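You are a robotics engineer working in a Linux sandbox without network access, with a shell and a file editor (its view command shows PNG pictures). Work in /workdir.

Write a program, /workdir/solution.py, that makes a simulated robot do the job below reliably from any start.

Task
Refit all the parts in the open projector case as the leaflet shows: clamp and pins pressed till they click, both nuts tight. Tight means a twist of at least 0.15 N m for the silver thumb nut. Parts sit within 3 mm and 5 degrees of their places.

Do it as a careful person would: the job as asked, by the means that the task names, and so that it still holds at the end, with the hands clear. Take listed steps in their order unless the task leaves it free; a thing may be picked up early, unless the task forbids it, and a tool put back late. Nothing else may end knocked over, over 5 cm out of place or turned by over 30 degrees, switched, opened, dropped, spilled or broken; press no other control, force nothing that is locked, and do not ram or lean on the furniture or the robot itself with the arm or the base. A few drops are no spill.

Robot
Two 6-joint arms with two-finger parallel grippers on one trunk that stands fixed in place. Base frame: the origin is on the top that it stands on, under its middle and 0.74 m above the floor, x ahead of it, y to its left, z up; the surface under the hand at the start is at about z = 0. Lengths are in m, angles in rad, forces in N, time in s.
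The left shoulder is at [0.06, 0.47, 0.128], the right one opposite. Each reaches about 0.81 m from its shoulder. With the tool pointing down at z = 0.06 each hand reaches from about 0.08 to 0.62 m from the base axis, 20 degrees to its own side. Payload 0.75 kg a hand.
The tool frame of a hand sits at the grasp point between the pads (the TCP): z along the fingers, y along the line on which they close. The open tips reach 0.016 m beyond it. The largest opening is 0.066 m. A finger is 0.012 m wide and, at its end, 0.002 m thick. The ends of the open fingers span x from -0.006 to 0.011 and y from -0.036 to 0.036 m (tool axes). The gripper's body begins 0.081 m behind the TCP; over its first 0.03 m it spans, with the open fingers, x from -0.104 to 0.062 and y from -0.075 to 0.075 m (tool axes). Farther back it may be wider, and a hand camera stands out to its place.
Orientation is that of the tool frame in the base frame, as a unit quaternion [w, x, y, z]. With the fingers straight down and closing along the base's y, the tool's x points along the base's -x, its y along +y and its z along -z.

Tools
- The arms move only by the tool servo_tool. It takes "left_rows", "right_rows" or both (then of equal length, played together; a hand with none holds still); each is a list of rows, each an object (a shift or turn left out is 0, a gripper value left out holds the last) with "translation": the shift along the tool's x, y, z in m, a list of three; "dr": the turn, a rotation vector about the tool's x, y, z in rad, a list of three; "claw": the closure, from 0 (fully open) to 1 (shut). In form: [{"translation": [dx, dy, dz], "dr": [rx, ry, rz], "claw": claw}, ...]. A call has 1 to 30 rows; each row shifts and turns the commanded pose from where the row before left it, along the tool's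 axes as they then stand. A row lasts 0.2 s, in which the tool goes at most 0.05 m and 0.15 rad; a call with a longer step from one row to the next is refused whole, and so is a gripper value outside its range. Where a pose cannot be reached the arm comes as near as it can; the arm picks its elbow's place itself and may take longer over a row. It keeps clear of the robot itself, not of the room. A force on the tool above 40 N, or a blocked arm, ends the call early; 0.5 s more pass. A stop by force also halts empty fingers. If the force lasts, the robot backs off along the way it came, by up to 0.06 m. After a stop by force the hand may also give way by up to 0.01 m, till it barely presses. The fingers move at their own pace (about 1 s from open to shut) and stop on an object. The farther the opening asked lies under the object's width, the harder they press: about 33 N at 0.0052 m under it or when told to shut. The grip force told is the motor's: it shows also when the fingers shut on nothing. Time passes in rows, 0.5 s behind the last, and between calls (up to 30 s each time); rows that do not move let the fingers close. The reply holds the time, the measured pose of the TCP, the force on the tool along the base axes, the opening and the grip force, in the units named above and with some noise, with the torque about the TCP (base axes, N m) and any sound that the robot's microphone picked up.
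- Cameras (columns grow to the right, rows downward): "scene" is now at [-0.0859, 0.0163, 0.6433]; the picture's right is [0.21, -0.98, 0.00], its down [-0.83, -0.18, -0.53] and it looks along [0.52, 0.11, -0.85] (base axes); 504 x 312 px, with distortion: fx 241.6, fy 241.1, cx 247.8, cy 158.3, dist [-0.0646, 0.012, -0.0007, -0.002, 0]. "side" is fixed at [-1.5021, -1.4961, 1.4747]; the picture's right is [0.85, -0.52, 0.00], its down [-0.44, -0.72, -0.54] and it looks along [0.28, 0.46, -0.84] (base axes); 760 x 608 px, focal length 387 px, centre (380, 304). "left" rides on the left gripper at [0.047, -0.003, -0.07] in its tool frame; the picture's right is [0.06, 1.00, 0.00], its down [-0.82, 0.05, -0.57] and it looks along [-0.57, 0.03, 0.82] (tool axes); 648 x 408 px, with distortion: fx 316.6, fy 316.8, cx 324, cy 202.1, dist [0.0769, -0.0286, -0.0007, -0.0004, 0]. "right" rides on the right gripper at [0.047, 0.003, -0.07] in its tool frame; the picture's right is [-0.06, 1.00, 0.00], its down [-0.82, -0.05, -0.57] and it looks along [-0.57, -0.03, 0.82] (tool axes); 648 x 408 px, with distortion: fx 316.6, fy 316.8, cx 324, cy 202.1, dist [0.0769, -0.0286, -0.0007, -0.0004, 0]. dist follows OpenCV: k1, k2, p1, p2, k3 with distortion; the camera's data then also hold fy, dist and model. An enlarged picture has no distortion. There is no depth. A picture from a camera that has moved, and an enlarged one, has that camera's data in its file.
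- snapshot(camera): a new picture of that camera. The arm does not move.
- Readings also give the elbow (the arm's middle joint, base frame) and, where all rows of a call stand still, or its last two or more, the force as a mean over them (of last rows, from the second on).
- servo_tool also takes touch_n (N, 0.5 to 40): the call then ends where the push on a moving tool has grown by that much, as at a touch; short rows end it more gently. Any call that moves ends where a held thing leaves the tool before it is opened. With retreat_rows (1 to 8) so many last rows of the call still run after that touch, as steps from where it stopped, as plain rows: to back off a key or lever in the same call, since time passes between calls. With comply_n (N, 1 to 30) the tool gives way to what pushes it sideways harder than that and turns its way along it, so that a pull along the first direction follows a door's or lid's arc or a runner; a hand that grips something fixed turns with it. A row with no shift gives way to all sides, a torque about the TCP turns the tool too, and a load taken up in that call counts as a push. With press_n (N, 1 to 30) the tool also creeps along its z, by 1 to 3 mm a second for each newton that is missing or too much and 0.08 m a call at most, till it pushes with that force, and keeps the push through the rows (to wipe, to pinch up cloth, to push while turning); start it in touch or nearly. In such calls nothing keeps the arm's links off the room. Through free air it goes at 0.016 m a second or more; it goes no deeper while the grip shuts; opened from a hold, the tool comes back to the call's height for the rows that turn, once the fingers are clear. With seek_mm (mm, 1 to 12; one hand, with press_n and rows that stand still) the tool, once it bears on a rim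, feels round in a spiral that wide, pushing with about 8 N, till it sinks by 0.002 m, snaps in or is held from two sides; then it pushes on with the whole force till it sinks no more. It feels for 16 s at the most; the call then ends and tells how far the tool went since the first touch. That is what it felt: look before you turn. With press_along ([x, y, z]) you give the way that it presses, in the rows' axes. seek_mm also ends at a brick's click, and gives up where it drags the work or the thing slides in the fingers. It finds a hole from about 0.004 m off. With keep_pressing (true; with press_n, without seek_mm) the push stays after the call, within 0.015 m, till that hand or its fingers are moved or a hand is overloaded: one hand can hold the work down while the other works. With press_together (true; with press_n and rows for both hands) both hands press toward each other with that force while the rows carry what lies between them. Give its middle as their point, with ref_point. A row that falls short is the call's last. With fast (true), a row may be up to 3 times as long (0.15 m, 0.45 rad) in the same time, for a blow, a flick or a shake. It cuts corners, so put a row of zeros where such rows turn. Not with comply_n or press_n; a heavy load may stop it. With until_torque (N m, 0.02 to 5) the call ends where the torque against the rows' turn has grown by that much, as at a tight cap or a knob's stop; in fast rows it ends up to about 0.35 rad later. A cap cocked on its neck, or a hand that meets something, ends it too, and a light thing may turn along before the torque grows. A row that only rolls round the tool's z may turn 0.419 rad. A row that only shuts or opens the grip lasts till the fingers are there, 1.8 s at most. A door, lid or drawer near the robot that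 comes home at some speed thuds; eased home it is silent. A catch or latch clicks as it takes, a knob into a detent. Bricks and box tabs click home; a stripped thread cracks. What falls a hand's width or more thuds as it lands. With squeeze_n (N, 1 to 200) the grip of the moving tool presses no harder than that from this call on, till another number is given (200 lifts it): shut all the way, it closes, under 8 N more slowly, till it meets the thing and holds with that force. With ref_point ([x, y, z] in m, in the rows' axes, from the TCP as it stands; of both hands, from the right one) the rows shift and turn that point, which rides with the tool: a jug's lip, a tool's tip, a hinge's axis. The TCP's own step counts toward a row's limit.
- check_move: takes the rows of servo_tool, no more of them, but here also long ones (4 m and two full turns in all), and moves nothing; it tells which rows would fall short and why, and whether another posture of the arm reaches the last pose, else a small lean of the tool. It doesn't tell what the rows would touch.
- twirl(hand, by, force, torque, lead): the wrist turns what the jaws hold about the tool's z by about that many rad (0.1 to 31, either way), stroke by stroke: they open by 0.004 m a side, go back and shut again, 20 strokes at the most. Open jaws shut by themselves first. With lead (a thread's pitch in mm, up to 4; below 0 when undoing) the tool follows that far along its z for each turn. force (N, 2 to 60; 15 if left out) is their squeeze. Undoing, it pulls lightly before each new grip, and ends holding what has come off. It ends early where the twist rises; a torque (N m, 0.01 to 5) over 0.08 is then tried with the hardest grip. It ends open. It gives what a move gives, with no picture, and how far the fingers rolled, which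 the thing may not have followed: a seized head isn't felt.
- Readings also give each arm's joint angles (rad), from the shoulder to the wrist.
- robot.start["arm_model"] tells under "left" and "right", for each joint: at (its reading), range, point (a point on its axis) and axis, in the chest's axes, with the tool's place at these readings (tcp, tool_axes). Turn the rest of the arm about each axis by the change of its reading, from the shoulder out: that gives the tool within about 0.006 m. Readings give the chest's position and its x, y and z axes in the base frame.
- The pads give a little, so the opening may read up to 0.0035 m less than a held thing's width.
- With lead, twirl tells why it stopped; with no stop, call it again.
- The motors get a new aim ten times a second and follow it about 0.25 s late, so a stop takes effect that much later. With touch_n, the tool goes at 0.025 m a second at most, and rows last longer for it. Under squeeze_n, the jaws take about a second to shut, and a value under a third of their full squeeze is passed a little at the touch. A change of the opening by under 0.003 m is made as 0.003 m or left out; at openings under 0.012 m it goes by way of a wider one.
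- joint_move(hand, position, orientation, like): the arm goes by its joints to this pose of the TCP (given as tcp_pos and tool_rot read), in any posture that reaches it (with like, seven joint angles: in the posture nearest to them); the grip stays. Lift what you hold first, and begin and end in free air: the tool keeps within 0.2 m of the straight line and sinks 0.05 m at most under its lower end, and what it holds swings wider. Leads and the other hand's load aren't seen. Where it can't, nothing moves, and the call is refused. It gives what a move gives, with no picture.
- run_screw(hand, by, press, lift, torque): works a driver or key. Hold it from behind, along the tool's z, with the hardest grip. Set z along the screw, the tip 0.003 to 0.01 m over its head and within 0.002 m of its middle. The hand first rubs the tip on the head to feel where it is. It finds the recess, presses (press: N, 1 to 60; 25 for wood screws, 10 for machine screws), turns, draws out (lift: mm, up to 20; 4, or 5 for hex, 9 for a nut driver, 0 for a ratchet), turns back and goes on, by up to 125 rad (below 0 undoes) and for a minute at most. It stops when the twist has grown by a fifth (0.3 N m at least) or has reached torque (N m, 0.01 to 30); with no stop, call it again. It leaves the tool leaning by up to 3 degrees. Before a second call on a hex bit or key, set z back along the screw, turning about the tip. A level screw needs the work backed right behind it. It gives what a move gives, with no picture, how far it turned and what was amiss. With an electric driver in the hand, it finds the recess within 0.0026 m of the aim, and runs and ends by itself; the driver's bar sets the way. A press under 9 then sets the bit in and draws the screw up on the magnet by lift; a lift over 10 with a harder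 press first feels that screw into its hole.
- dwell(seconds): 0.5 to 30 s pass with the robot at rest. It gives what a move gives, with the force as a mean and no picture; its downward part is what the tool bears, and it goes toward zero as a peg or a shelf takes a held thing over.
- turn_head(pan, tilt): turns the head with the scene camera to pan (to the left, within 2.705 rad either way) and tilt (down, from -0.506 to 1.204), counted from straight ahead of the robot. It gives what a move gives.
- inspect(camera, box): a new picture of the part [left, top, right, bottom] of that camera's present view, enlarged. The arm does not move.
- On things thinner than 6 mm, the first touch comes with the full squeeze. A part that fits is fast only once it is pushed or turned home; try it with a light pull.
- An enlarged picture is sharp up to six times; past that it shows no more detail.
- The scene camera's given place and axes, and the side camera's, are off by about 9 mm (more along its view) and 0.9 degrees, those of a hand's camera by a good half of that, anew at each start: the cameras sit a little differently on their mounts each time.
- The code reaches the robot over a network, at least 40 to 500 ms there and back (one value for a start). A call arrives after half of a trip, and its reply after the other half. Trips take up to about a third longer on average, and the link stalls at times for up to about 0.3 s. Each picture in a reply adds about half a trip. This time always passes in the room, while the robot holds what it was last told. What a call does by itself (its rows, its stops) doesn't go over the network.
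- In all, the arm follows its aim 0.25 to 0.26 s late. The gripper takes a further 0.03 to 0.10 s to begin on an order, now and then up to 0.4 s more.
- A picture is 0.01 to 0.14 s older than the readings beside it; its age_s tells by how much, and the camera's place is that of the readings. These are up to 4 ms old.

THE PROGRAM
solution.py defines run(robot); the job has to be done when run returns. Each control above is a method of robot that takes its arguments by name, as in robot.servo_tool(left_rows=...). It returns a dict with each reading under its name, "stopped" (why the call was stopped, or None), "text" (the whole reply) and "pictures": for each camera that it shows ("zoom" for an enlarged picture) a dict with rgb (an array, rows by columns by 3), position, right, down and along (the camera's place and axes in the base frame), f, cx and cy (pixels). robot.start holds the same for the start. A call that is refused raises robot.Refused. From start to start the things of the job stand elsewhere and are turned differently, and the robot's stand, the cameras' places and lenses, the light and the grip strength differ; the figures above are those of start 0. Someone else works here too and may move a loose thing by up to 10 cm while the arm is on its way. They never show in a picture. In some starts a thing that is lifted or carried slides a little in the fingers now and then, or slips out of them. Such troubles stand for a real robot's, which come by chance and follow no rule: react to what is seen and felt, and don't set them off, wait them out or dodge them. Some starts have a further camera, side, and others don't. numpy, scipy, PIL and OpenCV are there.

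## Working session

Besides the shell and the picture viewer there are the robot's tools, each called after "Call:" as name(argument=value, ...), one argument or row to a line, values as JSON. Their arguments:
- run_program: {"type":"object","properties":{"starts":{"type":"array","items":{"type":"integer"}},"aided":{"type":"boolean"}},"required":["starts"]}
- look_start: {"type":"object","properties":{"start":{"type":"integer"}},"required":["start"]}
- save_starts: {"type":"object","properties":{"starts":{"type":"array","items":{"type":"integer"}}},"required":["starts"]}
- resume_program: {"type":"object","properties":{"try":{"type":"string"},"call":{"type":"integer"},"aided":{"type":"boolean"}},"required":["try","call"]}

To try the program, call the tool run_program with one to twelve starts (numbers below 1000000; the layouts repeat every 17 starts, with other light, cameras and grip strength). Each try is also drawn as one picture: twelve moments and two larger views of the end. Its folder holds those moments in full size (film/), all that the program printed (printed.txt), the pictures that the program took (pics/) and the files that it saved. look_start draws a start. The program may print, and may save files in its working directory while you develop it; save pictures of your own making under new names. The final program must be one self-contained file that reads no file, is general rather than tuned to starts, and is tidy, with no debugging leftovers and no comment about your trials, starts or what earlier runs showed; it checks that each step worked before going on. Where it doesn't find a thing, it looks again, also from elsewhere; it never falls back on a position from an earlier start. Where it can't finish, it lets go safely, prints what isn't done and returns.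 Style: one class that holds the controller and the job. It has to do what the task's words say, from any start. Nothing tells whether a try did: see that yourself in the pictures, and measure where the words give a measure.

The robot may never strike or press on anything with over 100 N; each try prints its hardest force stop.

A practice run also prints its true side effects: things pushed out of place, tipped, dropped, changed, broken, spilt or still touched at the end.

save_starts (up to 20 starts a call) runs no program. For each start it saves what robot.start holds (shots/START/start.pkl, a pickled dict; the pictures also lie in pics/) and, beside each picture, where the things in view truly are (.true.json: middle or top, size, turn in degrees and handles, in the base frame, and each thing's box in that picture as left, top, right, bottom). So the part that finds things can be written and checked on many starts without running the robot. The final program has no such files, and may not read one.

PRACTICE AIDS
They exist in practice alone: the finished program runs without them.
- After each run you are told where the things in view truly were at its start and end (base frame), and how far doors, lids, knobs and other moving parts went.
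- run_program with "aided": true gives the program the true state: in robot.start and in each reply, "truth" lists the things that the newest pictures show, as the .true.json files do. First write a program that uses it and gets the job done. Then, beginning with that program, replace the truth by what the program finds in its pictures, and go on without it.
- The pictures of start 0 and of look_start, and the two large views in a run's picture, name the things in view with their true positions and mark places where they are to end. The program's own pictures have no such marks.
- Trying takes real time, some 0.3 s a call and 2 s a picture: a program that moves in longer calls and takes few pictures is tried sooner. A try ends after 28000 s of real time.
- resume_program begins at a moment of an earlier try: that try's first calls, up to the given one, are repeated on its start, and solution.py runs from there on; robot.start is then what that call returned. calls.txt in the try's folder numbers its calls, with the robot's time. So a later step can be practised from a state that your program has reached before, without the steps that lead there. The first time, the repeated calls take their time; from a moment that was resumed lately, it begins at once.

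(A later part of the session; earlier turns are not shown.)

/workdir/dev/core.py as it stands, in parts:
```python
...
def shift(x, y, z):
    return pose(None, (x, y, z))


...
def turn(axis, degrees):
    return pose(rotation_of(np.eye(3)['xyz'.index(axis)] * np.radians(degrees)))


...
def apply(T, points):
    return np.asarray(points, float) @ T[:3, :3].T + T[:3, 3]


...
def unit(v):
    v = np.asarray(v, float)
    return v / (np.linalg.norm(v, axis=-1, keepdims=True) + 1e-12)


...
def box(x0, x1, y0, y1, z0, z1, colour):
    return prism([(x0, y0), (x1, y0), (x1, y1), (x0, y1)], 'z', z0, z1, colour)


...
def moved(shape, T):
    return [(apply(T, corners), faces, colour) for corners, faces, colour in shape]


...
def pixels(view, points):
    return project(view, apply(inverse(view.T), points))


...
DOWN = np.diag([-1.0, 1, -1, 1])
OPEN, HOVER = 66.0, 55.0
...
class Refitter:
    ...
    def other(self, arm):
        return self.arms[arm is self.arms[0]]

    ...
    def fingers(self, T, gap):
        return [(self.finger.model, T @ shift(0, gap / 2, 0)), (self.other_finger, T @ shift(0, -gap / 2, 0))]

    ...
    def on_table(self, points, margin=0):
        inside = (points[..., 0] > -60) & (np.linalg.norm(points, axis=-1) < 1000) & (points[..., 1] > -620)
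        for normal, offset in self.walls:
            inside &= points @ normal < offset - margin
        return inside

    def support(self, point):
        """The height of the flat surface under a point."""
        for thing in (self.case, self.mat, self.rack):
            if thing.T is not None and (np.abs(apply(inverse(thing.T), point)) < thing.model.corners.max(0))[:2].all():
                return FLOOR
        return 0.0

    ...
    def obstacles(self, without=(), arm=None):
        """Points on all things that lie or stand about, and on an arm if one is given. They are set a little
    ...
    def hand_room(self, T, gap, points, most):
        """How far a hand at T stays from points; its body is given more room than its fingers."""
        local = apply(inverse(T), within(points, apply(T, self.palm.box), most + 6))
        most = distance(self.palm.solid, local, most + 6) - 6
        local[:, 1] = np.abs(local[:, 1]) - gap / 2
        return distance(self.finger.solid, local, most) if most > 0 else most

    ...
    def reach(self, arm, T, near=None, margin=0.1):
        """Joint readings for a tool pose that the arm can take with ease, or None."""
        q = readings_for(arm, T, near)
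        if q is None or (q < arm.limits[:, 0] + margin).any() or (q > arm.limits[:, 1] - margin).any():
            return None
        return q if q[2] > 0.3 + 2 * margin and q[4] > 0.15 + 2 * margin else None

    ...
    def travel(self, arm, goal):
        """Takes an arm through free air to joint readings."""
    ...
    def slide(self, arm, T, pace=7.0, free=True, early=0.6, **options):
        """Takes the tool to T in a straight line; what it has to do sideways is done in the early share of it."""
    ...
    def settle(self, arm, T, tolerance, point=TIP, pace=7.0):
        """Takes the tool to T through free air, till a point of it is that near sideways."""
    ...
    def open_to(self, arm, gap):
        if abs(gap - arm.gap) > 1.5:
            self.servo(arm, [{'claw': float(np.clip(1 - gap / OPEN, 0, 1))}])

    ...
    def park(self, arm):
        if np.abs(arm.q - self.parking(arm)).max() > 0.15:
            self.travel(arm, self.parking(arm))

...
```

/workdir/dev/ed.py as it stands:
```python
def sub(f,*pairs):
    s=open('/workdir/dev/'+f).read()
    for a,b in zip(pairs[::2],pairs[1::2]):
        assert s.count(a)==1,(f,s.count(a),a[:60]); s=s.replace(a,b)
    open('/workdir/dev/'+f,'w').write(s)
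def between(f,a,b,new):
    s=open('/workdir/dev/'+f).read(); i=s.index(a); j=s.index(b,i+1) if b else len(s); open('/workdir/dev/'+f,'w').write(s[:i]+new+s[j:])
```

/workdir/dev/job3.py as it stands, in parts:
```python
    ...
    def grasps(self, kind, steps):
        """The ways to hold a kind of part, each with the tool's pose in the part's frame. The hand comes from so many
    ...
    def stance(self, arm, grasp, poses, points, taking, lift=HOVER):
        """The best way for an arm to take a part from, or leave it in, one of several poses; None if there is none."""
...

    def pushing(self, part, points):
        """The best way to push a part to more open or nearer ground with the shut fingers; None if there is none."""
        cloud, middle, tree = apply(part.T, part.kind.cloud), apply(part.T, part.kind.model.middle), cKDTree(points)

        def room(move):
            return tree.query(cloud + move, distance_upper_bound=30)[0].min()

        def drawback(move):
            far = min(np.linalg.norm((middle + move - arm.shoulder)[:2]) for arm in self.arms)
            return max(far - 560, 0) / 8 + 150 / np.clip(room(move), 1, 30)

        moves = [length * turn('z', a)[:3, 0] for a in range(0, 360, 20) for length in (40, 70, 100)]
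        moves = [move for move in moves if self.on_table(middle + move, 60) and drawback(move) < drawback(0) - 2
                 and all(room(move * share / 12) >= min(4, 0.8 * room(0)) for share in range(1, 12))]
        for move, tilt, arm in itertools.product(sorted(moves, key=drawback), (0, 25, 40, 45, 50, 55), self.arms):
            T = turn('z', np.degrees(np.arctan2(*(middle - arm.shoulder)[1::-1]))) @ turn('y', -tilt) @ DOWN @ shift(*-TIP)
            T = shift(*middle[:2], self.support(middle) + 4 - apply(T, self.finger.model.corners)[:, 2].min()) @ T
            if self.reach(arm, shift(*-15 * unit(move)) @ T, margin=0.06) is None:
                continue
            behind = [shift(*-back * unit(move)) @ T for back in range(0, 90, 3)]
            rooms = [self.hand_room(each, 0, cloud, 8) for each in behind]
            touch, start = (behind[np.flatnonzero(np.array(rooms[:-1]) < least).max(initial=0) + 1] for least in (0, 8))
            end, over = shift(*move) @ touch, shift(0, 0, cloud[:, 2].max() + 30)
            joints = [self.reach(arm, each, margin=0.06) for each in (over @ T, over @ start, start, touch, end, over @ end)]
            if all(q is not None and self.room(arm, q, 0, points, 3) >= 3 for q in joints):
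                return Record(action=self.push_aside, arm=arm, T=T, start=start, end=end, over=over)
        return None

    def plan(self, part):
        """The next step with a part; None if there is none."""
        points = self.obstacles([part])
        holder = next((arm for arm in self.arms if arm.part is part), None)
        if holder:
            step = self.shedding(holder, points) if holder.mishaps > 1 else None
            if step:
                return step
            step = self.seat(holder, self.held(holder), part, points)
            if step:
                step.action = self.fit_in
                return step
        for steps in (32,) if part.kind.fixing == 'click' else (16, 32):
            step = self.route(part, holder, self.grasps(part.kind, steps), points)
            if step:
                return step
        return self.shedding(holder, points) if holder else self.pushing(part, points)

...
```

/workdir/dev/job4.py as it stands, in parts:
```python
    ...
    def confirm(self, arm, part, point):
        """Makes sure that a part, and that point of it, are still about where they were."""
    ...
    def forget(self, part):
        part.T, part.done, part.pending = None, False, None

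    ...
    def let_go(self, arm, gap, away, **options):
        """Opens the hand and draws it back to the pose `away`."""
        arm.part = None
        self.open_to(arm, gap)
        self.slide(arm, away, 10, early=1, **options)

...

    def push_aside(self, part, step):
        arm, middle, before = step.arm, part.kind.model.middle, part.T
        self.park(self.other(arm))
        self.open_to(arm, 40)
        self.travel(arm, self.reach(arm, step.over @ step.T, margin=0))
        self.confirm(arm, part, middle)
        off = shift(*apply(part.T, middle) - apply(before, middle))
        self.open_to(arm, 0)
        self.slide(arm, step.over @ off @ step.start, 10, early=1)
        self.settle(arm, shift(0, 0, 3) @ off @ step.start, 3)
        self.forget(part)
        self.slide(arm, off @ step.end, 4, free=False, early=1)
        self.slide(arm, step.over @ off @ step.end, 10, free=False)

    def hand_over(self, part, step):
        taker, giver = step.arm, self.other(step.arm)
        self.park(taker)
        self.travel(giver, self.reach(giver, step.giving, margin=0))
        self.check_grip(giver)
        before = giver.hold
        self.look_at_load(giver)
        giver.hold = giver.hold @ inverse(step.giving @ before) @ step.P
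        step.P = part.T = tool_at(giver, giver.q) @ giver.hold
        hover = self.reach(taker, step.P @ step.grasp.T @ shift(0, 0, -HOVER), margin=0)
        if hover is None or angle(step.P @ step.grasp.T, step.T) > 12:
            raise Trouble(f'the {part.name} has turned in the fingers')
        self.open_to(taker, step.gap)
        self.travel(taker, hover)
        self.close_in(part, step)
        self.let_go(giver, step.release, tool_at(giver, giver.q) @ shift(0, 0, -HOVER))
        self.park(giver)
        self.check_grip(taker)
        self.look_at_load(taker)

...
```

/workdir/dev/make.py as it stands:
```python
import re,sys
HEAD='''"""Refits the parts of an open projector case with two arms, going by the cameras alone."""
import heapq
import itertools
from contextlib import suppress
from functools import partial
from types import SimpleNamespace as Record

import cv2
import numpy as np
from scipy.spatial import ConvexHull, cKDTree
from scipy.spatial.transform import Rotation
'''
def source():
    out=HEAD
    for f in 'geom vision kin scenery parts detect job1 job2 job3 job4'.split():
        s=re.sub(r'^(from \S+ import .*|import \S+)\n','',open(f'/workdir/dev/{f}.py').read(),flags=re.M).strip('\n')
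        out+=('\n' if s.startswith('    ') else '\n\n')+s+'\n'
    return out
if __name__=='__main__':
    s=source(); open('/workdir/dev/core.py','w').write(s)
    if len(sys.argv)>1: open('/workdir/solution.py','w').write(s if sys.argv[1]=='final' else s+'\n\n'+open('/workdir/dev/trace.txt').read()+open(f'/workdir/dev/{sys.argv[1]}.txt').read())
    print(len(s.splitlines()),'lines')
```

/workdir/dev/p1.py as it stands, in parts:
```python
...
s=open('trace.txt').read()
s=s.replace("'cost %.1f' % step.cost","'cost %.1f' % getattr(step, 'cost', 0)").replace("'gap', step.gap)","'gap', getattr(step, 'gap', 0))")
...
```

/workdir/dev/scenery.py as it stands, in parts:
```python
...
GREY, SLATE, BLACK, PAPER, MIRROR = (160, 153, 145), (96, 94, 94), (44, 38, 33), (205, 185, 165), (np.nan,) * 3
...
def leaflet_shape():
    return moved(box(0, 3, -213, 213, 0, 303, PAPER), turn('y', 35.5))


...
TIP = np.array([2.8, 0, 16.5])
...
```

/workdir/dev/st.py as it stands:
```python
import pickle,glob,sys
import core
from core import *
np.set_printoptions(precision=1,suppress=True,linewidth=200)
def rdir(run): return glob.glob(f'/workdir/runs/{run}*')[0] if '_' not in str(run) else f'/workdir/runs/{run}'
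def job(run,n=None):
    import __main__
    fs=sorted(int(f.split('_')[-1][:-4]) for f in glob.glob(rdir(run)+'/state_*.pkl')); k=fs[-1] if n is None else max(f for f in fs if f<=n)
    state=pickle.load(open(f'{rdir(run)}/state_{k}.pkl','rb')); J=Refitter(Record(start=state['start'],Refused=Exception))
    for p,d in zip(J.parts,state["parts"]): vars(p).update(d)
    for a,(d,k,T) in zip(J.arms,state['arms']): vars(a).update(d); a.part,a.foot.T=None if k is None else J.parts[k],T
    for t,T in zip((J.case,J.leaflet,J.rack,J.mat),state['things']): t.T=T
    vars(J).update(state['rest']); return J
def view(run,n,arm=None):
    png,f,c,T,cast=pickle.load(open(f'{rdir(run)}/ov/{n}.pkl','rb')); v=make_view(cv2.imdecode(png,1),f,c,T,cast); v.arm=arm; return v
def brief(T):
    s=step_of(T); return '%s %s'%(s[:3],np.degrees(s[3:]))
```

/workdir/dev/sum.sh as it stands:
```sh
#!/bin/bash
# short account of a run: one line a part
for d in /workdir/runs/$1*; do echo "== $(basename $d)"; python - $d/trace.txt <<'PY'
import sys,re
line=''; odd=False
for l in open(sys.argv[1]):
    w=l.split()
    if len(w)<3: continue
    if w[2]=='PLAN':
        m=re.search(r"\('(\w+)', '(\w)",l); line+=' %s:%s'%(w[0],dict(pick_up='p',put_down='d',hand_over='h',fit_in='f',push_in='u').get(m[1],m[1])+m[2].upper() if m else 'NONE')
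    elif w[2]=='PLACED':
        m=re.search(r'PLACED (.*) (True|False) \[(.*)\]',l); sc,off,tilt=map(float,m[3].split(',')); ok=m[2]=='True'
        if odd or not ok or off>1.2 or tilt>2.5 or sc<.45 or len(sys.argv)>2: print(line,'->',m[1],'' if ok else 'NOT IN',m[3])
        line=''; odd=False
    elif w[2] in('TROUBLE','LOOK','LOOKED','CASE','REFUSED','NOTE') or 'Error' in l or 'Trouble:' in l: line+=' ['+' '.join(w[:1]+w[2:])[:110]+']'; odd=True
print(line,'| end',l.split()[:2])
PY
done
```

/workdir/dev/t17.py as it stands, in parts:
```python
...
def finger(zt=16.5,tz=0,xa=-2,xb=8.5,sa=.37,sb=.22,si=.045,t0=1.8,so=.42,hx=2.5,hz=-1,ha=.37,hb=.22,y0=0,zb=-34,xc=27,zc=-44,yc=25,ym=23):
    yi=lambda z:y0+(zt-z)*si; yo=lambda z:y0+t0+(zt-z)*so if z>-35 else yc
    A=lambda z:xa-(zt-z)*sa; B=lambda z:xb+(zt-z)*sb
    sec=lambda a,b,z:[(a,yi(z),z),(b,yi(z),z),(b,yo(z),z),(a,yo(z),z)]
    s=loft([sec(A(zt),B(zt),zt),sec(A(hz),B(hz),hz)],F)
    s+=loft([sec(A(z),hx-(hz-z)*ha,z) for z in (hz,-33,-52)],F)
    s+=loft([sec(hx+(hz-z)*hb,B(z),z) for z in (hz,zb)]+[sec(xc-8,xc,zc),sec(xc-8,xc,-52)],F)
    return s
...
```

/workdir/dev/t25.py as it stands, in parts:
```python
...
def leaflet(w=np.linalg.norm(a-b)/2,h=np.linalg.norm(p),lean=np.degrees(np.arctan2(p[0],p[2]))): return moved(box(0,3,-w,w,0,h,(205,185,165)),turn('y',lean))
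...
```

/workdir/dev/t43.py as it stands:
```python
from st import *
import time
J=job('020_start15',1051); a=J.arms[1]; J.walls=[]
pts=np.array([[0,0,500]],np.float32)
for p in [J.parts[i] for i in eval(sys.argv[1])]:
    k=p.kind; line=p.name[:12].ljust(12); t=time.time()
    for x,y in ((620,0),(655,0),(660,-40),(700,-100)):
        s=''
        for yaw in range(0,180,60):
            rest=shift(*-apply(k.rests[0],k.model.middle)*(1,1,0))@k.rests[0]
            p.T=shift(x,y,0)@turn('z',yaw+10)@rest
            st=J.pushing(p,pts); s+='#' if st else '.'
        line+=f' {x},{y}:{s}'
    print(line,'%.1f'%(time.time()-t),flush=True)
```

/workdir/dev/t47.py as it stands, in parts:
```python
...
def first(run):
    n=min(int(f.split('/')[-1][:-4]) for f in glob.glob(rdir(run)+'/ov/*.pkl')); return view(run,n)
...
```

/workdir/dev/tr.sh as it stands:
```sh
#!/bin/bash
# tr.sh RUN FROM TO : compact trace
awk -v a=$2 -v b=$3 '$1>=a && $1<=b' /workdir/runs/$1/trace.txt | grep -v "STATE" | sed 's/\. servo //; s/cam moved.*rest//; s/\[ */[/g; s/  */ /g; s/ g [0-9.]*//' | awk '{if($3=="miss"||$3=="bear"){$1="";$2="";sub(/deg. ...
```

Call:
resume_program(
  try="028_start8",
  call=543,
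  aided=true,
)

```text
start 8: the program ran to its end; ended at 1933 s after 826 calls; force stops 0; side effects: none; picture: runs/030_start8/film.png
truly, at the start (base frame, m): open projector case middle [0.38, 0.131, 0.038], turned 2.0 degrees; blue fresnel lens middle [0.238, 0.447, 0.034], turned -93.0 degrees; red heat glass middle [0.242, 0.535, 0.034], turned -93.0 degrees; green picture panel middle [0.235, 0.403, 0.034], turned -93.0 degrees; yellow fresnel lens middle [0.24, 0.491, 0.034], turned -93.0 degrees; orange folding mirror middle [0.324, 0.442, 0.034], turned -93.0 degrees; white air filter middle [0.328, 0.53, 0.033], turned -93.0 degrees; cooling fan middle [0.119, 0.324, 0.025], turned 82.0 degrees; brown power board middle [0.509, 0.567, 0.01], turned -66.0 degrees; finned lamp block middle [0.442, 0.388, 0.025], turned -29.0 degrees; light funnel middle [0.377, 0.303, 0.024], turned -114.0 degrees; lens barrel middle [0.437, -0.21, 0.024], turned 90.0 degrees; optics cover middle [0.586, -0.149, 0.01], turned -9.0 degrees; green main board middle [0.523, -0.308, 0.009], turned 163.0 degrees; round speaker middle [0.448, -0.035, 0.012], turned 4.0 degrees; round speaker middle [0.267, -0.277, 0.012], turned 43.0 degrees
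truly, at the end (base frame, m): open projector case middle [0.379, 0.132, 0.038], turned 3.0 degrees; blue fresnel lens middle [0.332, 0.184, 0.034], turned -177.0 degrees; red heat glass middle [0.356, 0.185, 0.034], turned -177.0 degrees; green picture panel middle [0.38, 0.187, 0.034], turned -177.0 degrees; yellow fresnel lens middle [0.404, 0.188, 0.034], turned -177.0 degrees; orange folding mirror middle [0.477, 0.191, 0.034], turned 48.0 degrees; white air filter middle [0.235, 0.107, 0.033], turned -177.0 degrees; cooling fan middle [0.268, 0.109, 0.033], turned -177.0 degrees; brown power board middle [0.379, 0.038, 0.034], turned -87.0 degrees; finned lamp block middle [0.244, 0.18, 0.033], turned 3.0 degrees; light funnel middle [0.29, 0.182, 0.032], turned 3.0 degrees; lens barrel middle [0.483, 0.065, 0.035], turned 3.0 degrees; optics cover middle [0.369, 0.187, 0.07], turned -177.0 degrees; green main board middle [0.376, 0.086, 0.037], turned 3.0 degrees; round speaker middle [0.305, 0.042, 0.02], turned 156.0 degrees; round speaker middle [0.252, 0.041, 0.02], turned -16.0 degrees
All parts are fitted.
```

Call:
run_program(
  starts=[9,12,14,16],
  aided=true,
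)

```text
start 9: the program ran to its end; ended at 1925 s after 1377 calls; force stops 0; side effects: none; picture: runs/031_start9/film.png
truly, at the start (base frame, m): open projector case middle [0.26, 0.157, 0.038], turned -179.0 degrees; blue fresnel lens middle [0.201, 0.416, 0.034], turned -112.0 degrees; red heat glass middle [0.233, 0.497, 0.034], turned -112.0 degrees; green picture panel middle [0.184, 0.375, 0.034], turned -112.0 degrees; yellow fresnel lens middle [0.217, 0.457, 0.034], turned -112.0 degrees; orange folding mirror middle [0.281, 0.384, 0.034], turned -112.0 degrees; white air filter middle [0.313, 0.466, 0.033], turned -112.0 degrees; cooling fan middle [0.467, 0.29, 0.025], turned -159.0 degrees; brown power board middle [0.644, 0.465, 0.01], turned -62.0 degrees; finned lamp block middle [0.455, 0.365, 0.025], turned -120.0 degrees; light funnel middle [0.529, 0.368, 0.024], turned -174.0 degrees; lens barrel middle [0.223, -0.093, 0.029], turned 98.0 degrees; optics cover middle [0.528, -0.182, 0.01], turned -104.0 degrees; green main board middle [0.488, 0.03, 0.009], turned 133.0 degrees; round speaker middle [0.36, -0.327, 0.012], turned 29.0 degrees; round speaker middle [0.417, -0.174, 0.012], turned -179.0 degrees
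truly, at the end (base frame, m): open projector case middle [0.26, 0.156, 0.038], turned -179.0 degrees; blue fresnel lens middle [0.306, 0.102, 0.034], turned -179.0 degrees; red heat glass middle [0.282, 0.101, 0.034], turned 1.0 degrees; green picture panel middle [0.257, 0.101, 0.034], turned -179.0 degrees; yellow fresnel lens middle [0.233, 0.1, 0.034], turned -179.0 degrees; orange folding mirror middle [0.16, 0.099, 0.034], turned -134.0 degrees; white air filter middle [0.404, 0.176, 0.033], turned -179.0 degrees; cooling fan middle [0.371, 0.175, 0.033], turned -179.0 degrees; brown power board middle [0.263, 0.25, 0.034], turned 91.0 degrees; finned lamp block middle [0.393, 0.103, 0.033], turned -179.0 degrees; light funnel middle [0.348, 0.102, 0.032], turned -179.0 degrees; lens barrel middle [0.158, 0.226, 0.035], turned -179.0 degrees; optics cover middle [0.27, 0.101, 0.07], turned -179.0 degrees; green main board middle [0.264, 0.202, 0.037], turned -179.0 degrees; round speaker middle [0.39, 0.243, 0.02], turned -3.0 degrees; round speaker middle [0.336, 0.242, 0.02], turned 169.0 degrees
All parts are fitted.

start 12: the program ran to its end; ended at 2144 s after 1544 calls; force stops 0; side effects: none; picture: runs/031_start12/film.png
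truly, at the start (base frame, m): open projector case middle [0.35, 0.17, 0.038], turned -90.0 degrees; blue fresnel lens middle [0.272, 0.489, 0.034], turned -99.0 degrees; red heat glass middle [0.285, 0.576, 0.034], turned -99.0 degrees; green picture panel middle [0.265, 0.446, 0.034], turned -99.0 degrees; yellow fresnel lens middle [0.278, 0.533, 0.034], turned -99.0 degrees; orange folding mirror middle [0.357, 0.476, 0.034], turned -99.0 degrees; white air filter middle [0.37, 0.563, 0.033], turned -99.0 degrees; cooling fan middle [0.576, 0.437, 0.025], turned 54.0 degrees; brown power board middle [0.498, 0.306, 0.01], turned 92.0 degrees; finned lamp block middle [0.66, 0.447, 0.025], turned 173.0 degrees; light funnel middle [0.518, 0.22, 0.024], turned 63.0 degrees; lens barrel middle [0.133, 0.249, 0.024], turned -153.0 degrees; optics cover middle [0.476, -0.083, 0.01], turned -101.0 degrees; green main board middle [0.496, -0.207, 0.009], turned -173.0 degrees; round speaker middle [0.378, -0.184, 0.012], turned -93.0 degrees; round speaker middle [0.143, -0.173, 0.012], turned 77.0 degrees
truly, at the end (base frame, m): open projector case middle [0.35, 0.17, 0.038], turned -90.0 degrees; blue fresnel lens middle [0.405, 0.215, 0.034], turned -90.0 degrees; red heat glass middle [0.405, 0.191, 0.034], turned -90.0 degrees; green picture panel middle [0.404, 0.168, 0.034], turned -90.0 degrees; yellow fresnel lens middle [0.405, 0.143, 0.034], turned -90.0 degrees; orange folding mirror middle [0.405, 0.07, 0.034], turned -45.0 degrees; white air filter middle [0.332, 0.315, 0.033], turned 90.0 degrees; cooling fan middle [0.331, 0.282, 0.033], turned -90.0 degrees; brown power board middle [0.256, 0.176, 0.034], turned -180.0 degrees; finned lamp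 block middle [0.405, 0.303, 0.033], turned -90.0 degrees; light funnel middle [0.405, 0.257, 0.032], turned -90.0 degrees; lens barrel middle [0.279, 0.07, 0.035], turned -90.0 degrees; optics cover middle [0.406, 0.178, 0.07], turned -90.0 degrees; green main board middle [0.304, 0.175, 0.037], turned -90.0 degrees; round speaker middle [0.265, 0.249, 0.02], turned -5.0 degrees; round speaker middle [0.265, 0.301, 0.02], turned -177.0 degrees
All parts are fitted.

start 14: the program ran to its end; ended at 2793 s after 1695 calls; force stops 0; side effects: none; picture: runs/031_start14/film.png
truly, at the start (base frame, m): open projector case middle [0.388, 0.169, 0.038], turned -99.0 degrees; blue fresnel lens middle [0.262, 0.464, 0.034], turned -95.0 degrees; red heat glass middle [0.271, 0.551, 0.034], turned -95.0 degrees; green picture panel middle [0.258, 0.42, 0.034], turned -95.0 degrees; yellow fresnel lens middle [0.267, 0.507, 0.034], turned -95.0 degrees; orange folding mirror middle [0.348, 0.456, 0.034], turned -95.0 degrees; white air filter middle [0.356, 0.543, 0.033], turned -95.0 degrees; cooling fan middle [0.194, 0.353, 0.025], turned -79.0 degrees; brown power board middle [0.478, 0.551, 0.01], turned -103.0 degrees; finned lamp block middle [0.094, 0.27, 0.025], turned 150.0 degrees; light funnel middle [0.457, 0.41, 0.024], turned -130.0 degrees; lens barrel middle [0.201, -0.104, 0.03], turned 144.0 degrees; optics cover middle [0.428, -0.087, 0.01], turned -90.0 degrees; green main board middle [0.322, -0.323, 0.009], turned -61.0 degrees; round speaker middle [0.493, -0.176, 0.012], turned -48.0 degrees; round speaker middle [0.601, -0.151, 0.012], turned -143.0 degrees
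truly, at the end (base frame, m): open projector case middle [0.386, 0.171, 0.038], turned -99.0 degrees; red heat glass middle [0.444, 0.183, 0.034], turned 81.0 degrees; green picture panel middle [0.44, 0.159, 0.034], turned -99.0 degrees; yellow fresnel lens middle [0.437, 0.136, 0.034], turned -99.0 degrees; orange folding mirror middle [0.426, 0.064, 0.034], turned -53.0 degrees; white air filter middle [0.39, 0.317, 0.033], turned -99.0 degrees; cooling fan middle [0.385, 0.285, 0.033], turned -99.0 degrees; brown power board middle [0.295, 0.19, 0.034], turned 171.0 degrees; finned lamp block middle [0.461, 0.294, 0.033], turned -99.0 degrees; light funnel middle [0.454, 0.249, 0.032], turned -99.0 degrees; lens barrel middle [0.3, 0.083, 0.035], turned -99.0 degrees; optics cover middle [0.443, 0.172, 0.07], turned -99.0 degrees; green main board middle [0.341, 0.183, 0.037], turned 81.0 degrees; round speaker middle [0.323, 0.313, 0.02], turned -120.0 degrees; round speaker middle [0.314, 0.261, 0.02], turned -41.0 degrees; white lens clamp middle [0.297, 0.083, 0.039], turned 82.0 degrees
All parts are fitted.

start 16: the program ran to its end; ended at 1924 s after 1328 calls; force stops 0; side effects: none; picture: runs/031_start16/film.png
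truly, at the start (base frame, m): open projector case middle [0.358, 0.263, 0.038], turned -88.0 degrees; blue fresnel lens middle [0.226, 0.527, 0.034], turned -89.0 degrees; red heat glass middle [0.225, 0.615, 0.034], turned -89.0 degrees; green picture panel middle [0.227, 0.483, 0.034], turned -89.0 degrees; yellow fresnel lens middle [0.226, 0.571, 0.034], turned -89.0 degrees; orange folding mirror middle [0.312, 0.528, 0.034], turned -89.0 degrees; white air filter middle [0.311, 0.616, 0.033], turned -89.0 degrees; cooling fan middle [0.389, 0.662, 0.025], turned 163.0 degrees; brown power board middle [0.561, 0.524, 0.01], turned 179.0 degrees; finned lamp block middle [0.408, 0.556, 0.025], turned -120.0 degrees; light funnel middle [0.439, 0.477, 0.024], turned 163.0 degrees; lens barrel middle [0.208, 0.01, 0.031], turned -95.0 degrees; optics cover middle [0.455, 0.018, 0.01], turned 105.0 degrees; green main board middle [0.397, -0.195, 0.009], turned 179.0 degrees; round speaker middle [0.52, -0.101, 0.012], turned -81.0 degrees; round speaker middle [0.517, 0.227, 0.012], turned 89.0 degrees
truly, at the end (base frame, m): open projector case middle [0.357, 0.264, 0.038], turned -88.0 degrees; blue fresnel lens middle [0.41, 0.311, 0.034], turned -87.0 degrees; red heat glass middle [0.411, 0.287, 0.034], turned -88.0 degrees; green picture panel middle [0.412, 0.263, 0.034], turned -88.0 degrees; yellow fresnel lens middle [0.413, 0.239, 0.034], turned -88.0 degrees; orange folding mirror middle [0.415, 0.166, 0.034], turned -43.0 degrees; white air filter middle [0.334, 0.408, 0.033], turned -88.0 degrees; cooling fan middle [0.335, 0.375, 0.033], turned -88.0 degrees; brown power board middle [0.263, 0.265, 0.034], turned -178.0 degrees; finned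 lamp block middle [0.407, 0.399, 0.033], turned -88.0 degrees; light funnel middle [0.409, 0.353, 0.032], turned -88.0 degrees; lens barrel middle [0.289, 0.161, 0.035], turned -87.0 degrees; optics cover middle [0.413, 0.275, 0.07], turned 92.0 degrees; green main board middle [0.311, 0.267, 0.037], turned 92.0 degrees; round speaker middle [0.269, 0.339, 0.02], turned 172.0 degrees; round speaker middle [0.268, 0.392, 0.02], turned -23.0 degrees
All parts are fitted.
```

```bash
cd /workdir/dev; ./sum.sh 029 | cut -c1-700;  ./sum.sh 030 | cut -c1-700; ./sum.sh 031 | cut -c1-800; ./tr.sh 029_start7 1000 1040 200 | head -30; ./tr.sh 030_start8 560 572 150
```

```text
== 029_start7
 1001:push_asideR [1013 LOOK ROUND, missing ['main board']] [1032 LOOKED ROUND, missing []] 1033:NONE [1033 TROUBLE there is no way to bring the main board to its place] [1035 LOOK ROUND, missing ['main board']] [1052 LOOKED ROUND, missing []] 1053:NONE [1053 TROUBLE there is no way to bring the main board to its place] [1055 LOOK ROUND, missing ['main board']] [1072 LOOKED ROUND, missing []] 1073:NONE [1073 TROUBLE there is no way to bring the main board to its place] [1075 LOOK ROUND, missing ['main board']] [1092 LOOKED ROUND, missing []] 1093:NONE [1093 TROUBLE there is no way to bring the main board to its place] [1095 LOOK ROUND, missing ['main board']] [1112 LOOKED ROUND, missing []] 
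== 030_start8
 | end ['1369', '1933']
== 031_start12
 [90 LOOK ROUND, missing ['second pin']] [154 LOOKED ROUND, missing []] 155:pL 172:fL -> funnel  0.82, 0.26, 0.83
 608:pR [619 TROUBLE the clamp is not where it was] [621 LOOK ROUND, missing ['clamp']] [640 LOOKED ROUND, missing []] 641:pR 655:hL 679:fL -> clamp  1, 0, 0
 800:pL 814:dL 826:pL [829 TROUBLE the power board is not where it was] [831 LOOK ROUND, missing ['power board']] [850 LOOKED ROUND, missing []] 851:pR 867:hL 889:fL -> power board  0.61, 0.26, 0.48
 | end ['1544', '2144']
== 031_start14
 676:pL [687 TROUBLE the left arm was stopped: stopped in row 7 (left hand): the held thing left the tool; the commande] [689 LOOK ROUND, missing ['power board']] [708 LOOKED ROUND, missing []] 709:pL 723:hR 743:fR -> power board  0.7, 0.15, 0.39
 1058:pL 1072:dL 1083:pR 1101:hL 1125:fL [1219 TROUBLE the second pin does not go in] 1222:dL [1243 LOOK ROUND, missing ['second pin']] [1262 LOOKED ROUND, missing []] 1263:pR 1278:hL 1299:fL -> second pin  1, 0, 0
 | end ['1695', '2793']
== 031_start16
 587:pL 602:dL [611 LOOK ROUND, missing ['power board']] [631 LOOKED ROUND, missing []] 632:pR 647:hL 668:fL -> power board  0.52, 0.43, 0.52
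 729:pL [733 TROUBLE the second speaker is not where it was] [735 LOOK ROUND, missing ['second speaker']] [754 LOOKED ROUND, missing []] 755:pR 771:dR 782:pL 797:fL -> second speaker  0.61, 0.2, 0.17
 | end ['1328', '1924']
== 031_start9
 | end ['1377', '1925']

1001  PLAN main board ('push_aside', 'right', 'cost 0.0', 'tilt 50', 'gap', 0) 6s
1002  . joint l [284.1 334.3 80.7] F [1.8 -1. 0.5] gap 43.3
1003  l 13 [297.3 416.1 301. ] F [0.8 0.2 -3. ] gap 43.3
1004  r 1 [281.2 -458. 304.1] F [1.1 -0.3 1. ] gap 40.6
1005  . joint r [281.2 -458. 304.1] F [2.2 0.7 1.5] gap 40.6
1006  r 23 [628.6 16. 67.7] F [2. 1.7 1.3] gap 40.6
1007  look main board True 0.49 [-0.2 -0.1 -0.3] [-0. 0.2 -0.6]
1008  r 1 [628.4 15.5 66.1] F [-9.2 -8.8 1. ] gap 0.0
1009  r 7 [653.9 -28.6 66.2] F [9.9 7.4 -1.9] gap 0.0 |  miss [1.3 0.8 8.5] 
1010  r 7 [655. -26.8 36.8] F [-1.3 -0.6 1.9] gap 0.0 |  miss [-0.5 -0.5 -7.4] 
1011  r 3 [654.7 -28.1 31.3] F [2. 1.7 2.4] gap 0.0 |  miss [-0.3 1.1 -1.8] 
1012  r 18 [620.7 31.5 26.7] F [-9.5 -9.7 1.3] gap 0.0 |  miss [-0.1 0.9 1. ] 
1013  r 7 [620.2 32.2 71.8] F [5.6 5.4 -3.6] gap 0.0 |  miss [1.1 -1.1 4. ] 
1013  LOOK ROUND, missing ['main board']
1014  . joint r [619.6 30.8 64.2] F [5.8 4.3 0.6] gap 0.0
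1015  r 24 [282.7 -456.5 302.8] F [3.4 1. 2.7] gap 0.0
1032  LOOKED ROUND, missing []
1033  PLAN main board None 5s
1033  TROUBLE there is no way to bring the main board to its place
1034  l 1 [296.6 416. 304.7] F [-1. -0.5 0. ] gap 43.3
1035  r 1 [281.2 -457. 301.9] F [0.8 0.7 0.5] gap 0.0
1035  LOOK ROUND, missing ['main board']


560  l 2 [458.7 60. 76.3] F [-5.2 6.7 -1.3] gap 14.8 |  miss [-0.5 0.1 0.9] 
561  l 2 [459.2 59.3 75.6] F [0. -2.2 10.5] gap 14.8 |  miss [-1.1 0.9 -2.6] 
562  l 2 [459.1 59.4 75.6] F [1.8 -3. 8.4] gap 14.8 |  miss [-1.5 1.3 -3.1] 
563  l 1 [459. 59.6 75.7] F [-3.5 4.9 6.3] gap 14.8 |  bear 6 [-0.7 0.9 -2. ]
564  l 1 [457.5 60. 75. ] F [-2.2 3.2 12.7] gap 14.8 |  bear 10 [1.1 -0. -1.2]
565  l 1 [457.3 60.1 74.8] F [-2.1 2.4 13.8] gap 14.8 |  bear 10 [1.4 -0.2 -0.9]
566  l 1 [458.6 60.3 74.4] F [1.4 -3. 15.6] gap 14.8 {'heard': 'snap'} |  bear 14 [-0. -0.2 -0.6]
567  l 1 [458.7 60.3 74.5] F [-0.2 0.8 4.8] gap 14.8 |  bear 0 [-0. -0.2 -0.6]
568  l 1 [458.8 60.2 74.6] F [1.5 -2.4 1.1] Mz 0.09 gap 23.0
569  l 9 [458. 61.2 130.5] F [0.4 -0.7 -3.7] gap 23.0 |  miss [0.6 -1. 5.9] 
569  PLACED clamp True [1, 0, 0]
570  PLAN fan ('pick_up', 'left', 'cost 1.6', 'tilt 23', 'gap', 65.0) 3s
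571  l 1 [457.5 61. 134.4] F [-0.8 0.9 -3.2] gap 64.7
572  . joint l [457.2 61. 133.6] F [2.1 -3.6 2.4] gap 64.7
```

```bash
cd /workdir/dev; export OMP_NUM_THREADS=1 OPENBLAS_NUM_THREADS=1; cat > t63.py <<'EOF'
from st import *
import time
J=job('029_start7',1033); v=view('029_start7',1032); p=J.parts[14]; print(apply(p.T,p.kind.model.middle),J.leaflet.T[:3,3],J.leaflet.T[:3,1],J.walls,len(J.strange))
pts=J.obstacles([p]); m=apply(p.T,p.kind.model.middle)
u,vv=pixels(v,[m])[0].astype(int); im=v.rgb.copy()
for x,y in pixels(v,J.strange).astype(int): cv2.circle(im,(x,y),1,(255,0,255),-1)
a=im[max(vv-170,0):vv+170,u-250:u+250]
top=np.full((340,500,3),255,np.uint8)
for P,c in ((pts[pts[:,2]<60],(0,0,0)),(apply(p.T,p.kind.cloud),(0,160,0))):
    for x,y,z in P: cv2.circle(top,(int(250-(y-m[1])),int(120-(x-m[0]))),0,c,-1)
cv2.imwrite('/workdir/v/a.png',np.hstack([a,top])[:,:,::-1])
none=np.array([[0,0,900]],np.float32)
for name,P in (('free',none),('obst',pts)):
    print(name,[(a.hand,sum(bool(J.stance(a,g,[p.T@S for S in p.kind.symmetries],P,True)) for g in J.grasps(p.kind,32))) for a in J.arms])
EOF
python t63.py
```

```text
[643.   67.5   7.8] [536.1 340.9  -3.7] [-0.  1.  0.] [(array([1., 0., 0.]), np.float64(788.0)), (array([-0.,  1.,  0.]), np.float64(743.0))] 19855
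free [('left', 1), ('right', 0)]
obst [('left', 0), ('right', 0)]
```

View /workdir/v/a.png

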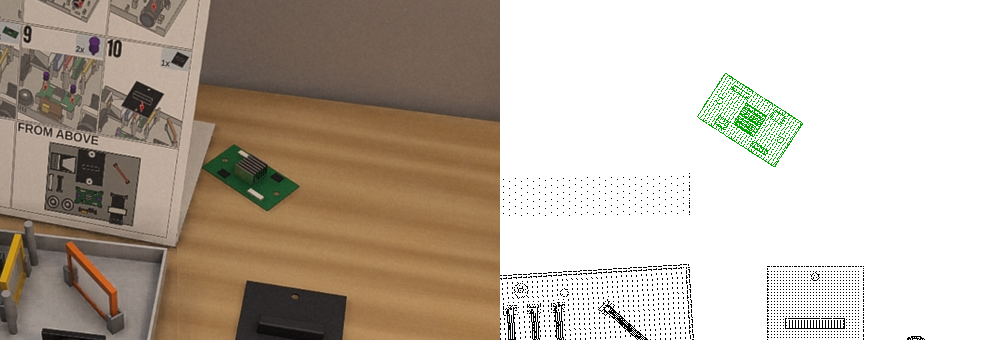

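```bash
cd /workdir/dev; export OMP_NUM_THREADS=1 OPENBLAS_NUM_THREADS=1; cat > /tmp/e.py <<'EOF'
from ed import *
between('job3.py', "    def pushing(", "    def plan(", '''    def shifts(self, part, points):
        """The moves over the table that take a part to more open or nearer ground, the best first."""
        cloud, middle, tree = apply(part.T, part.kind.cloud), apply(part.T, part.kind.model.middle), cKDTree(points)

        def room(move):
            return tree.query(cloud + move, distance_upper_bound=30)[0].min()

        def drawback(move):
            far = min(np.linalg.norm((middle + move - arm.shoulder)[:2]) for arm in self.arms)
            return max(far - 560, 0) / 8 + 150 / np.clip(room(move), 1, 30)

        def graspable(move):
            poses = [shift(*move) @ part.T @ S for S in part.kind.symmetries]
            return any(self.stance(arm, grasp, poses, points, True)
                       for arm in self.arms for grasp in self.grasps(part.kind, 16))

        moves = [length * turn('z', a)[:3, 0] for a in range(0, 360, 20) for length in (40, 70, 100)]
        moves = [move for move in moves if self.on_table(middle + move, 60) and drawback(move) < drawback(0) - 2
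                 and all(room(move * share / 12) >= min(4, 0.8 * room(0)) for share in range(1, 12))]
        return sorted(moves, key=lambda move: (not graspable(move), drawback(move)))

    def pinches(self, T, cloud):
        """Poses near T in which the open hand comes down around some of the points and gets them when it shuts."""
        poses = [shift(*short * unit(T[:3, 2] * (-1, -1, 0)) + up * Z) @ T @ shift(0, side, 0)
                 for side in (0, -15, 15, -30, 30) for short in (-6, 2, 12, 24) for up in (0, 3, 6)]
        return [each for each in poses if self.hand_room(each @ shift(0, 0, -7), 2, cloud, 1) < 0
                and all(self.hand_room(shift(0, 0, up) @ each, OPEN, cloud, 3) >= 3 for up in (0, 10, 25))]

    def shifting(self, part, points):
        """A way to move a part that cannot be grasped where it lies: pinched anyhow, or else pushed by the shut
        fingers. None if there is none."""
        cloud, middle, stances = apply(part.T, part.kind.cloud), apply(part.T, part.kind.model.middle), []
        over = shift(0, 0, cloud[:, 2].max() + 30)

        def clear(arm, gap, *poses):
            joints = (self.reach(arm, T, margin=0.06) for T in poses)
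            return all(q is not None and self.room(arm, q, gap, points, 3) >= 3 for q in joints)

        for tilt, arm in itertools.product((1, 25, 40, 45, 48, 51, 54), self.arms):
            T = turn('z', np.degrees(np.arctan2(*(middle - arm.shoulder)[1::-1]))) @ turn('y', -tilt) @ DOWN @ shift(*-TIP)
            T = shift(*middle[:2], self.support(middle) + 4 - apply(T, self.finger.model.corners)[:, 2].min()) @ T
            if clear(arm, 40, over @ T):
                stances.append((arm, T, [P for P in self.pinches(T, cloud) if clear(arm, OPEN, P, over @ P)][:1]))
        for move in self.shifts(part, points) if stances else ():
            ways = [(arm, T, OPEN, start, start) for arm, T, starts in stances for start in starts]
            for arm, T, _ in stances:
                behind = [shift(*-back * unit(move)) @ T for back in range(0, 90, 3)]
                rooms = np.array([self.hand_room(each, 0, cloud, 8) for each in behind[:-1]])
                ways.append((arm, T, 0, *[behind[np.flatnonzero(rooms < least).max(initial=0) + 1] for least in (8, 0)]))
            for arm, T, gap, start, touch in ways:
                end = shift(*move) @ touch
                if clear(arm, gap, start, over @ start, shift(*move / 2) @ touch, end, over @ end):
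                    return Record(action=self.shift_aside, arm=arm, T=T, gap=gap, start=start, end=end, over=over)
        return None

''')
sub('job3.py', "self.pushing(part, points)", "self.shifting(part, points)")
between('job4.py', "    def push_aside(", "    def hand_over(", '''    def shift_aside(self, part, step):
        arm, middle, before = step.arm, part.kind.model.middle, part.T
        self.park(self.other(arm))
        self.open_to(arm, 40)
        self.travel(arm, self.reach(arm, step.over @ step.T, margin=0))
        self.confirm(arm, part, middle)
        off = shift(*apply(part.T, middle) - apply(before, middle))
        self.open_to(arm, step.gap)
        self.slide(arm, step.over @ off @ step.start, 10, early=1)
        self.settle(arm, shift(0, 0, 3) @ off @ step.start, 3)
        self.forget(part)
        self.open_to(arm, 0)
        self.slide(arm, off @ step.end, 4, free=False, early=1)
        self.let_go(arm, step.gap, step.over @ off @ step.end, free=False)

''')
sub('scenery.py', "    return moved(box(0, 3, -213, 213, 0, 303, PAPER), turn('y', 35.5))", "    return moved(box(0, 3, -213, 213, 0, 303, PAPER), turn('y', 35.5))")
EOF
PYTHONPATH=. python /tmp/e.py; python make.py; sed -i 's/J.pushing/J.shifting/; s/s+=.#. if st else ./s+=("P" if st.gap else "s") if st else ./' t43.py; sed -i "s/else \.\.'/else '.'/" t43.py; grep -n "st=" t43.py; cat > t60.py <<'EOF'
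from st import *
import time
J=job('026_start7',1000); p=J.parts[14]; t=time.time(); s=J.plan(p); print(s.action.__name__,s.arm.hand,s.gap,s.T[2,2],apply(p.T,p.kind.model.middle),[apply(x,TIP) for x in (s.T,s.start,s.end)],time.time()-t)
EOF
timeout 300 python t60.py
```

```text
2494 lines
10:            rest=shift(*-apply(k.rests[0],k.model.middle)*(1,1,0))@k.rests[0]
12:            st=J.shifting(p,pts); s+=("P" if st.gap else "s") if st else '.'
shift_aside right 66.0 -0.6691306063588582 [654.6  36.1   9. ] [array([654.6,  36.1,   8. ]), array([653.1,  34.8,   8. ]), array([587.3,  58.7,   8. ])] 6.696271896362305
```

```bash
cd /workdir/dev; export OMP_NUM_THREADS=1 OPENBLAS_NUM_THREADS=1; cat > /tmp/e.py <<'EOF'
from ed import *
sub('job3.py', """        def graspable(move):
            poses = [shift(*move) @ part.T @ S for S in part.kind.symmetries]
""", """        def graspable(move, yaw):
            poses = [shift(*middle + move) @ turn('z', yaw) @ shift(*-middle) @ part.T @ S for S in part.kind.symmetries]
""", "key=lambda move: (not graspable(move), drawback(move)))", "key=lambda move: (-sum(graspable(move, yaw) for yaw in (-25, 0, 25)), drawback(move)))")
EOF
PYTHONPATH=. python /tmp/e.py; python make.py; (timeout 400 python t43.py 6,17,11 > /tmp/t43.txt 2>&1 &); timeout 300 python t60.py; timeout 250 python t43.py 14,15,12; cat /tmp/t43.txt; ./tr.sh 031_start14 1125 1222 150 | grep -vE "^[0-9]+ +(case|\. joint)" | awk 'NR<14 || (NR>30 && NR<50) || /load/' | cut -c1-125
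```

```text
2494 lines
shift_aside right 66.0 -0.6691306063588582 [654.6  36.1   9. ] [array([654.6,  36.1,   8. ]), array([653.1,  34.8,   8. ]), array([587.3,  58.7,   8. ])] 10.291137933731079
main board   620,0:PPP 655,0:PPP 660,-40:PPP 700,-100:PPP 27.6
first pin    620,0:PPP 655,0:..P 660,-40:PPP 700,-100:PPP 34.7
first speake 620,0:PPP 655,0:PPP 660,-40:PPP 700,-100:PPP 37.7
lens barrel  620,0:sss 655,0:sss 660,-40:ssP 700,-100:... 39.4
cover        620,0:PPP 655,0:PPP 660,-40:PPP 700,-100:PPP 31.1
power board  620,0:PPP 655,0:PPP 660,-40:PPP 700,-100:PPP 29.2

1125  PLAN second pin ('fit_in', 'left', 'cost 5.1', 'tilt 14', 'gap', 20.4) 1s
1127  l 30 [336.3 150.5 100.2] F [0.5 -1. 2. ] gap 11.6
1128  l 3 [336. 150.9 89.1] F [0.1 -0.8 2.3] gap 11.6
1131  load 0.39 [-0.8 -0.1 3. ] [-0.2 -0.5 0. ]
1132  l 4 [335.4 148. 72.1] F [0.7 -0.2 3.3] gap 11.6 |  miss [0.4 0.7 -0.3] 
1135  load 0.37 [-0. 0. -0.] [-0. -0.2 -0. ]
1136  l 3 [335.9 148.5 65.5] F [1. -2. 2.5] gap 11.6 |  miss [-0.1 0.2 -0.2] 
1137  l 2 [336.4 149.2 61.7] F [0. -0.5 3. ] gap 11.6 |  miss [-0.7 -0.4 0.6] 
1138  l 2 [336. 149.5 60.1] F [-0.1 1.1 12. ] gap 11.6 |  miss [-0.5 -0.9 -1.6] 
1139  l 2 [336. 149.4 60.1] F [0.3 -0.3 14. ] gap 11.6 |  miss [-0.5 -1.1 -3.2] 
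1140  l 2 [336. 149.4 60.1] F [-0.3 1. 12.8] gap 11.6 |  miss [-0.6 -1.4 -3.2] 
1141  l 2 [336. 149.4 60.1] F [-1.3 1.4 12.7] gap 11.6 |  miss [-0.8 -1. -3.2] 
1159  l 1 [332.3 142.5 47.9] F [4.6 -6.9 37.7] gap 11.6 |  bear 28 [3.5 6.5 4.4]
1160  l 1 [334.1 147.6 48.9] F [1.9 -3.5 -0.9] gap 11.8 |  bear 0 [1.8 1.1 3.4]
1161  l 6 [337. 149.8 67.9] F [0.9 0.6 -4.9] gap 11.6 |  miss [-1.1 -1.2 3.4] 
1164  load 0.53 [-0.2 0. -3.8] [0.1 -36.2 0.1]
1165  l 30 [341. 155.6 66.4] F [0.7 -1.2 2.1] Mz -0.09 gap 11.6
1166  l 13 [340.7 155.9 63.5] F [0.4 -0.5 2.3] gap 11.6 |  miss [0.1 -0.6 -1.6] 
1167  l 2 [341.3 155.4 59.7] F [0.5 -0.5 1.6] gap 11.6 |  miss [-0.3 -0.3 0.6] 
1168  l 2 [341.8 155.3 56. ] F [0.9 0. 3.8] Mz -0.13 gap 11.6 |  miss [-1. -0.2 0.5] 
1169  l 2 [342. 154.8 54.3] F [-0.4 1.7 8.1] gap 11.6 |  miss [-1.5 0.4 -1.5] 
1170  l 2 [342. 154.8 54.3] F [-1.8 3.2 9.2] gap 11.6 |  miss [-1.9 0.7 -3.2] 
1171  l 2 [342. 154.8 54.3] F [0.3 1.2 10.1] Mz -0.11 gap 11.6 |  miss [-2.3 1. -3.1] 
1172  l 1 [342. 154.7 54.3] F [3. -2.2 11.5] gap 11.6 |  bear 6 [-1.1 0.8 -5.5]
1173  l 1 [342. 154.8 54.2] F [2. -1.4 13.4] gap 11.6 |  bear 10 [-1.1 0.7 -5.4]
1174  l 1 [341.9 154.7 54.2] F [2.5 -1.6 16.5] Mz 0.09 gap 11.6 |  bear 14 [-1. 0.8 -5.4]
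1175  l 1 [341.9 154.7 54.2] F [2.2 -3.2 21.8] gap 11.6 |  bear 18 [-1. 0.8 -5.4]
1176  l 1 [341.8 154.5 53.9] F [4.8 -4.7 21.7] gap 11.6 |  bear 20 [-0.9 0.9 -5.1]
1177  l 1 [341.7 154.5 53.8] F [4.4 -4.6 24.7] gap 11.6 |  bear 22 [-0.8 0.9 -5. ]
1178  l 1 [341.6 154.3 53.6] F [4.7 -3.9 25.2] gap 11.6 |  bear 24 [-0.6 1.1 -4.7]
1179  l 1 [341.4 154. 52.4] F [6.7 -7.3 25.8] Mz -0.15 gap 11.8 |  bear 26 [-0.4 1.4 -3.5]
1189  load 0.37 [0.8 -0. -4.9] [-0.1 -19.5 -0. ]
```

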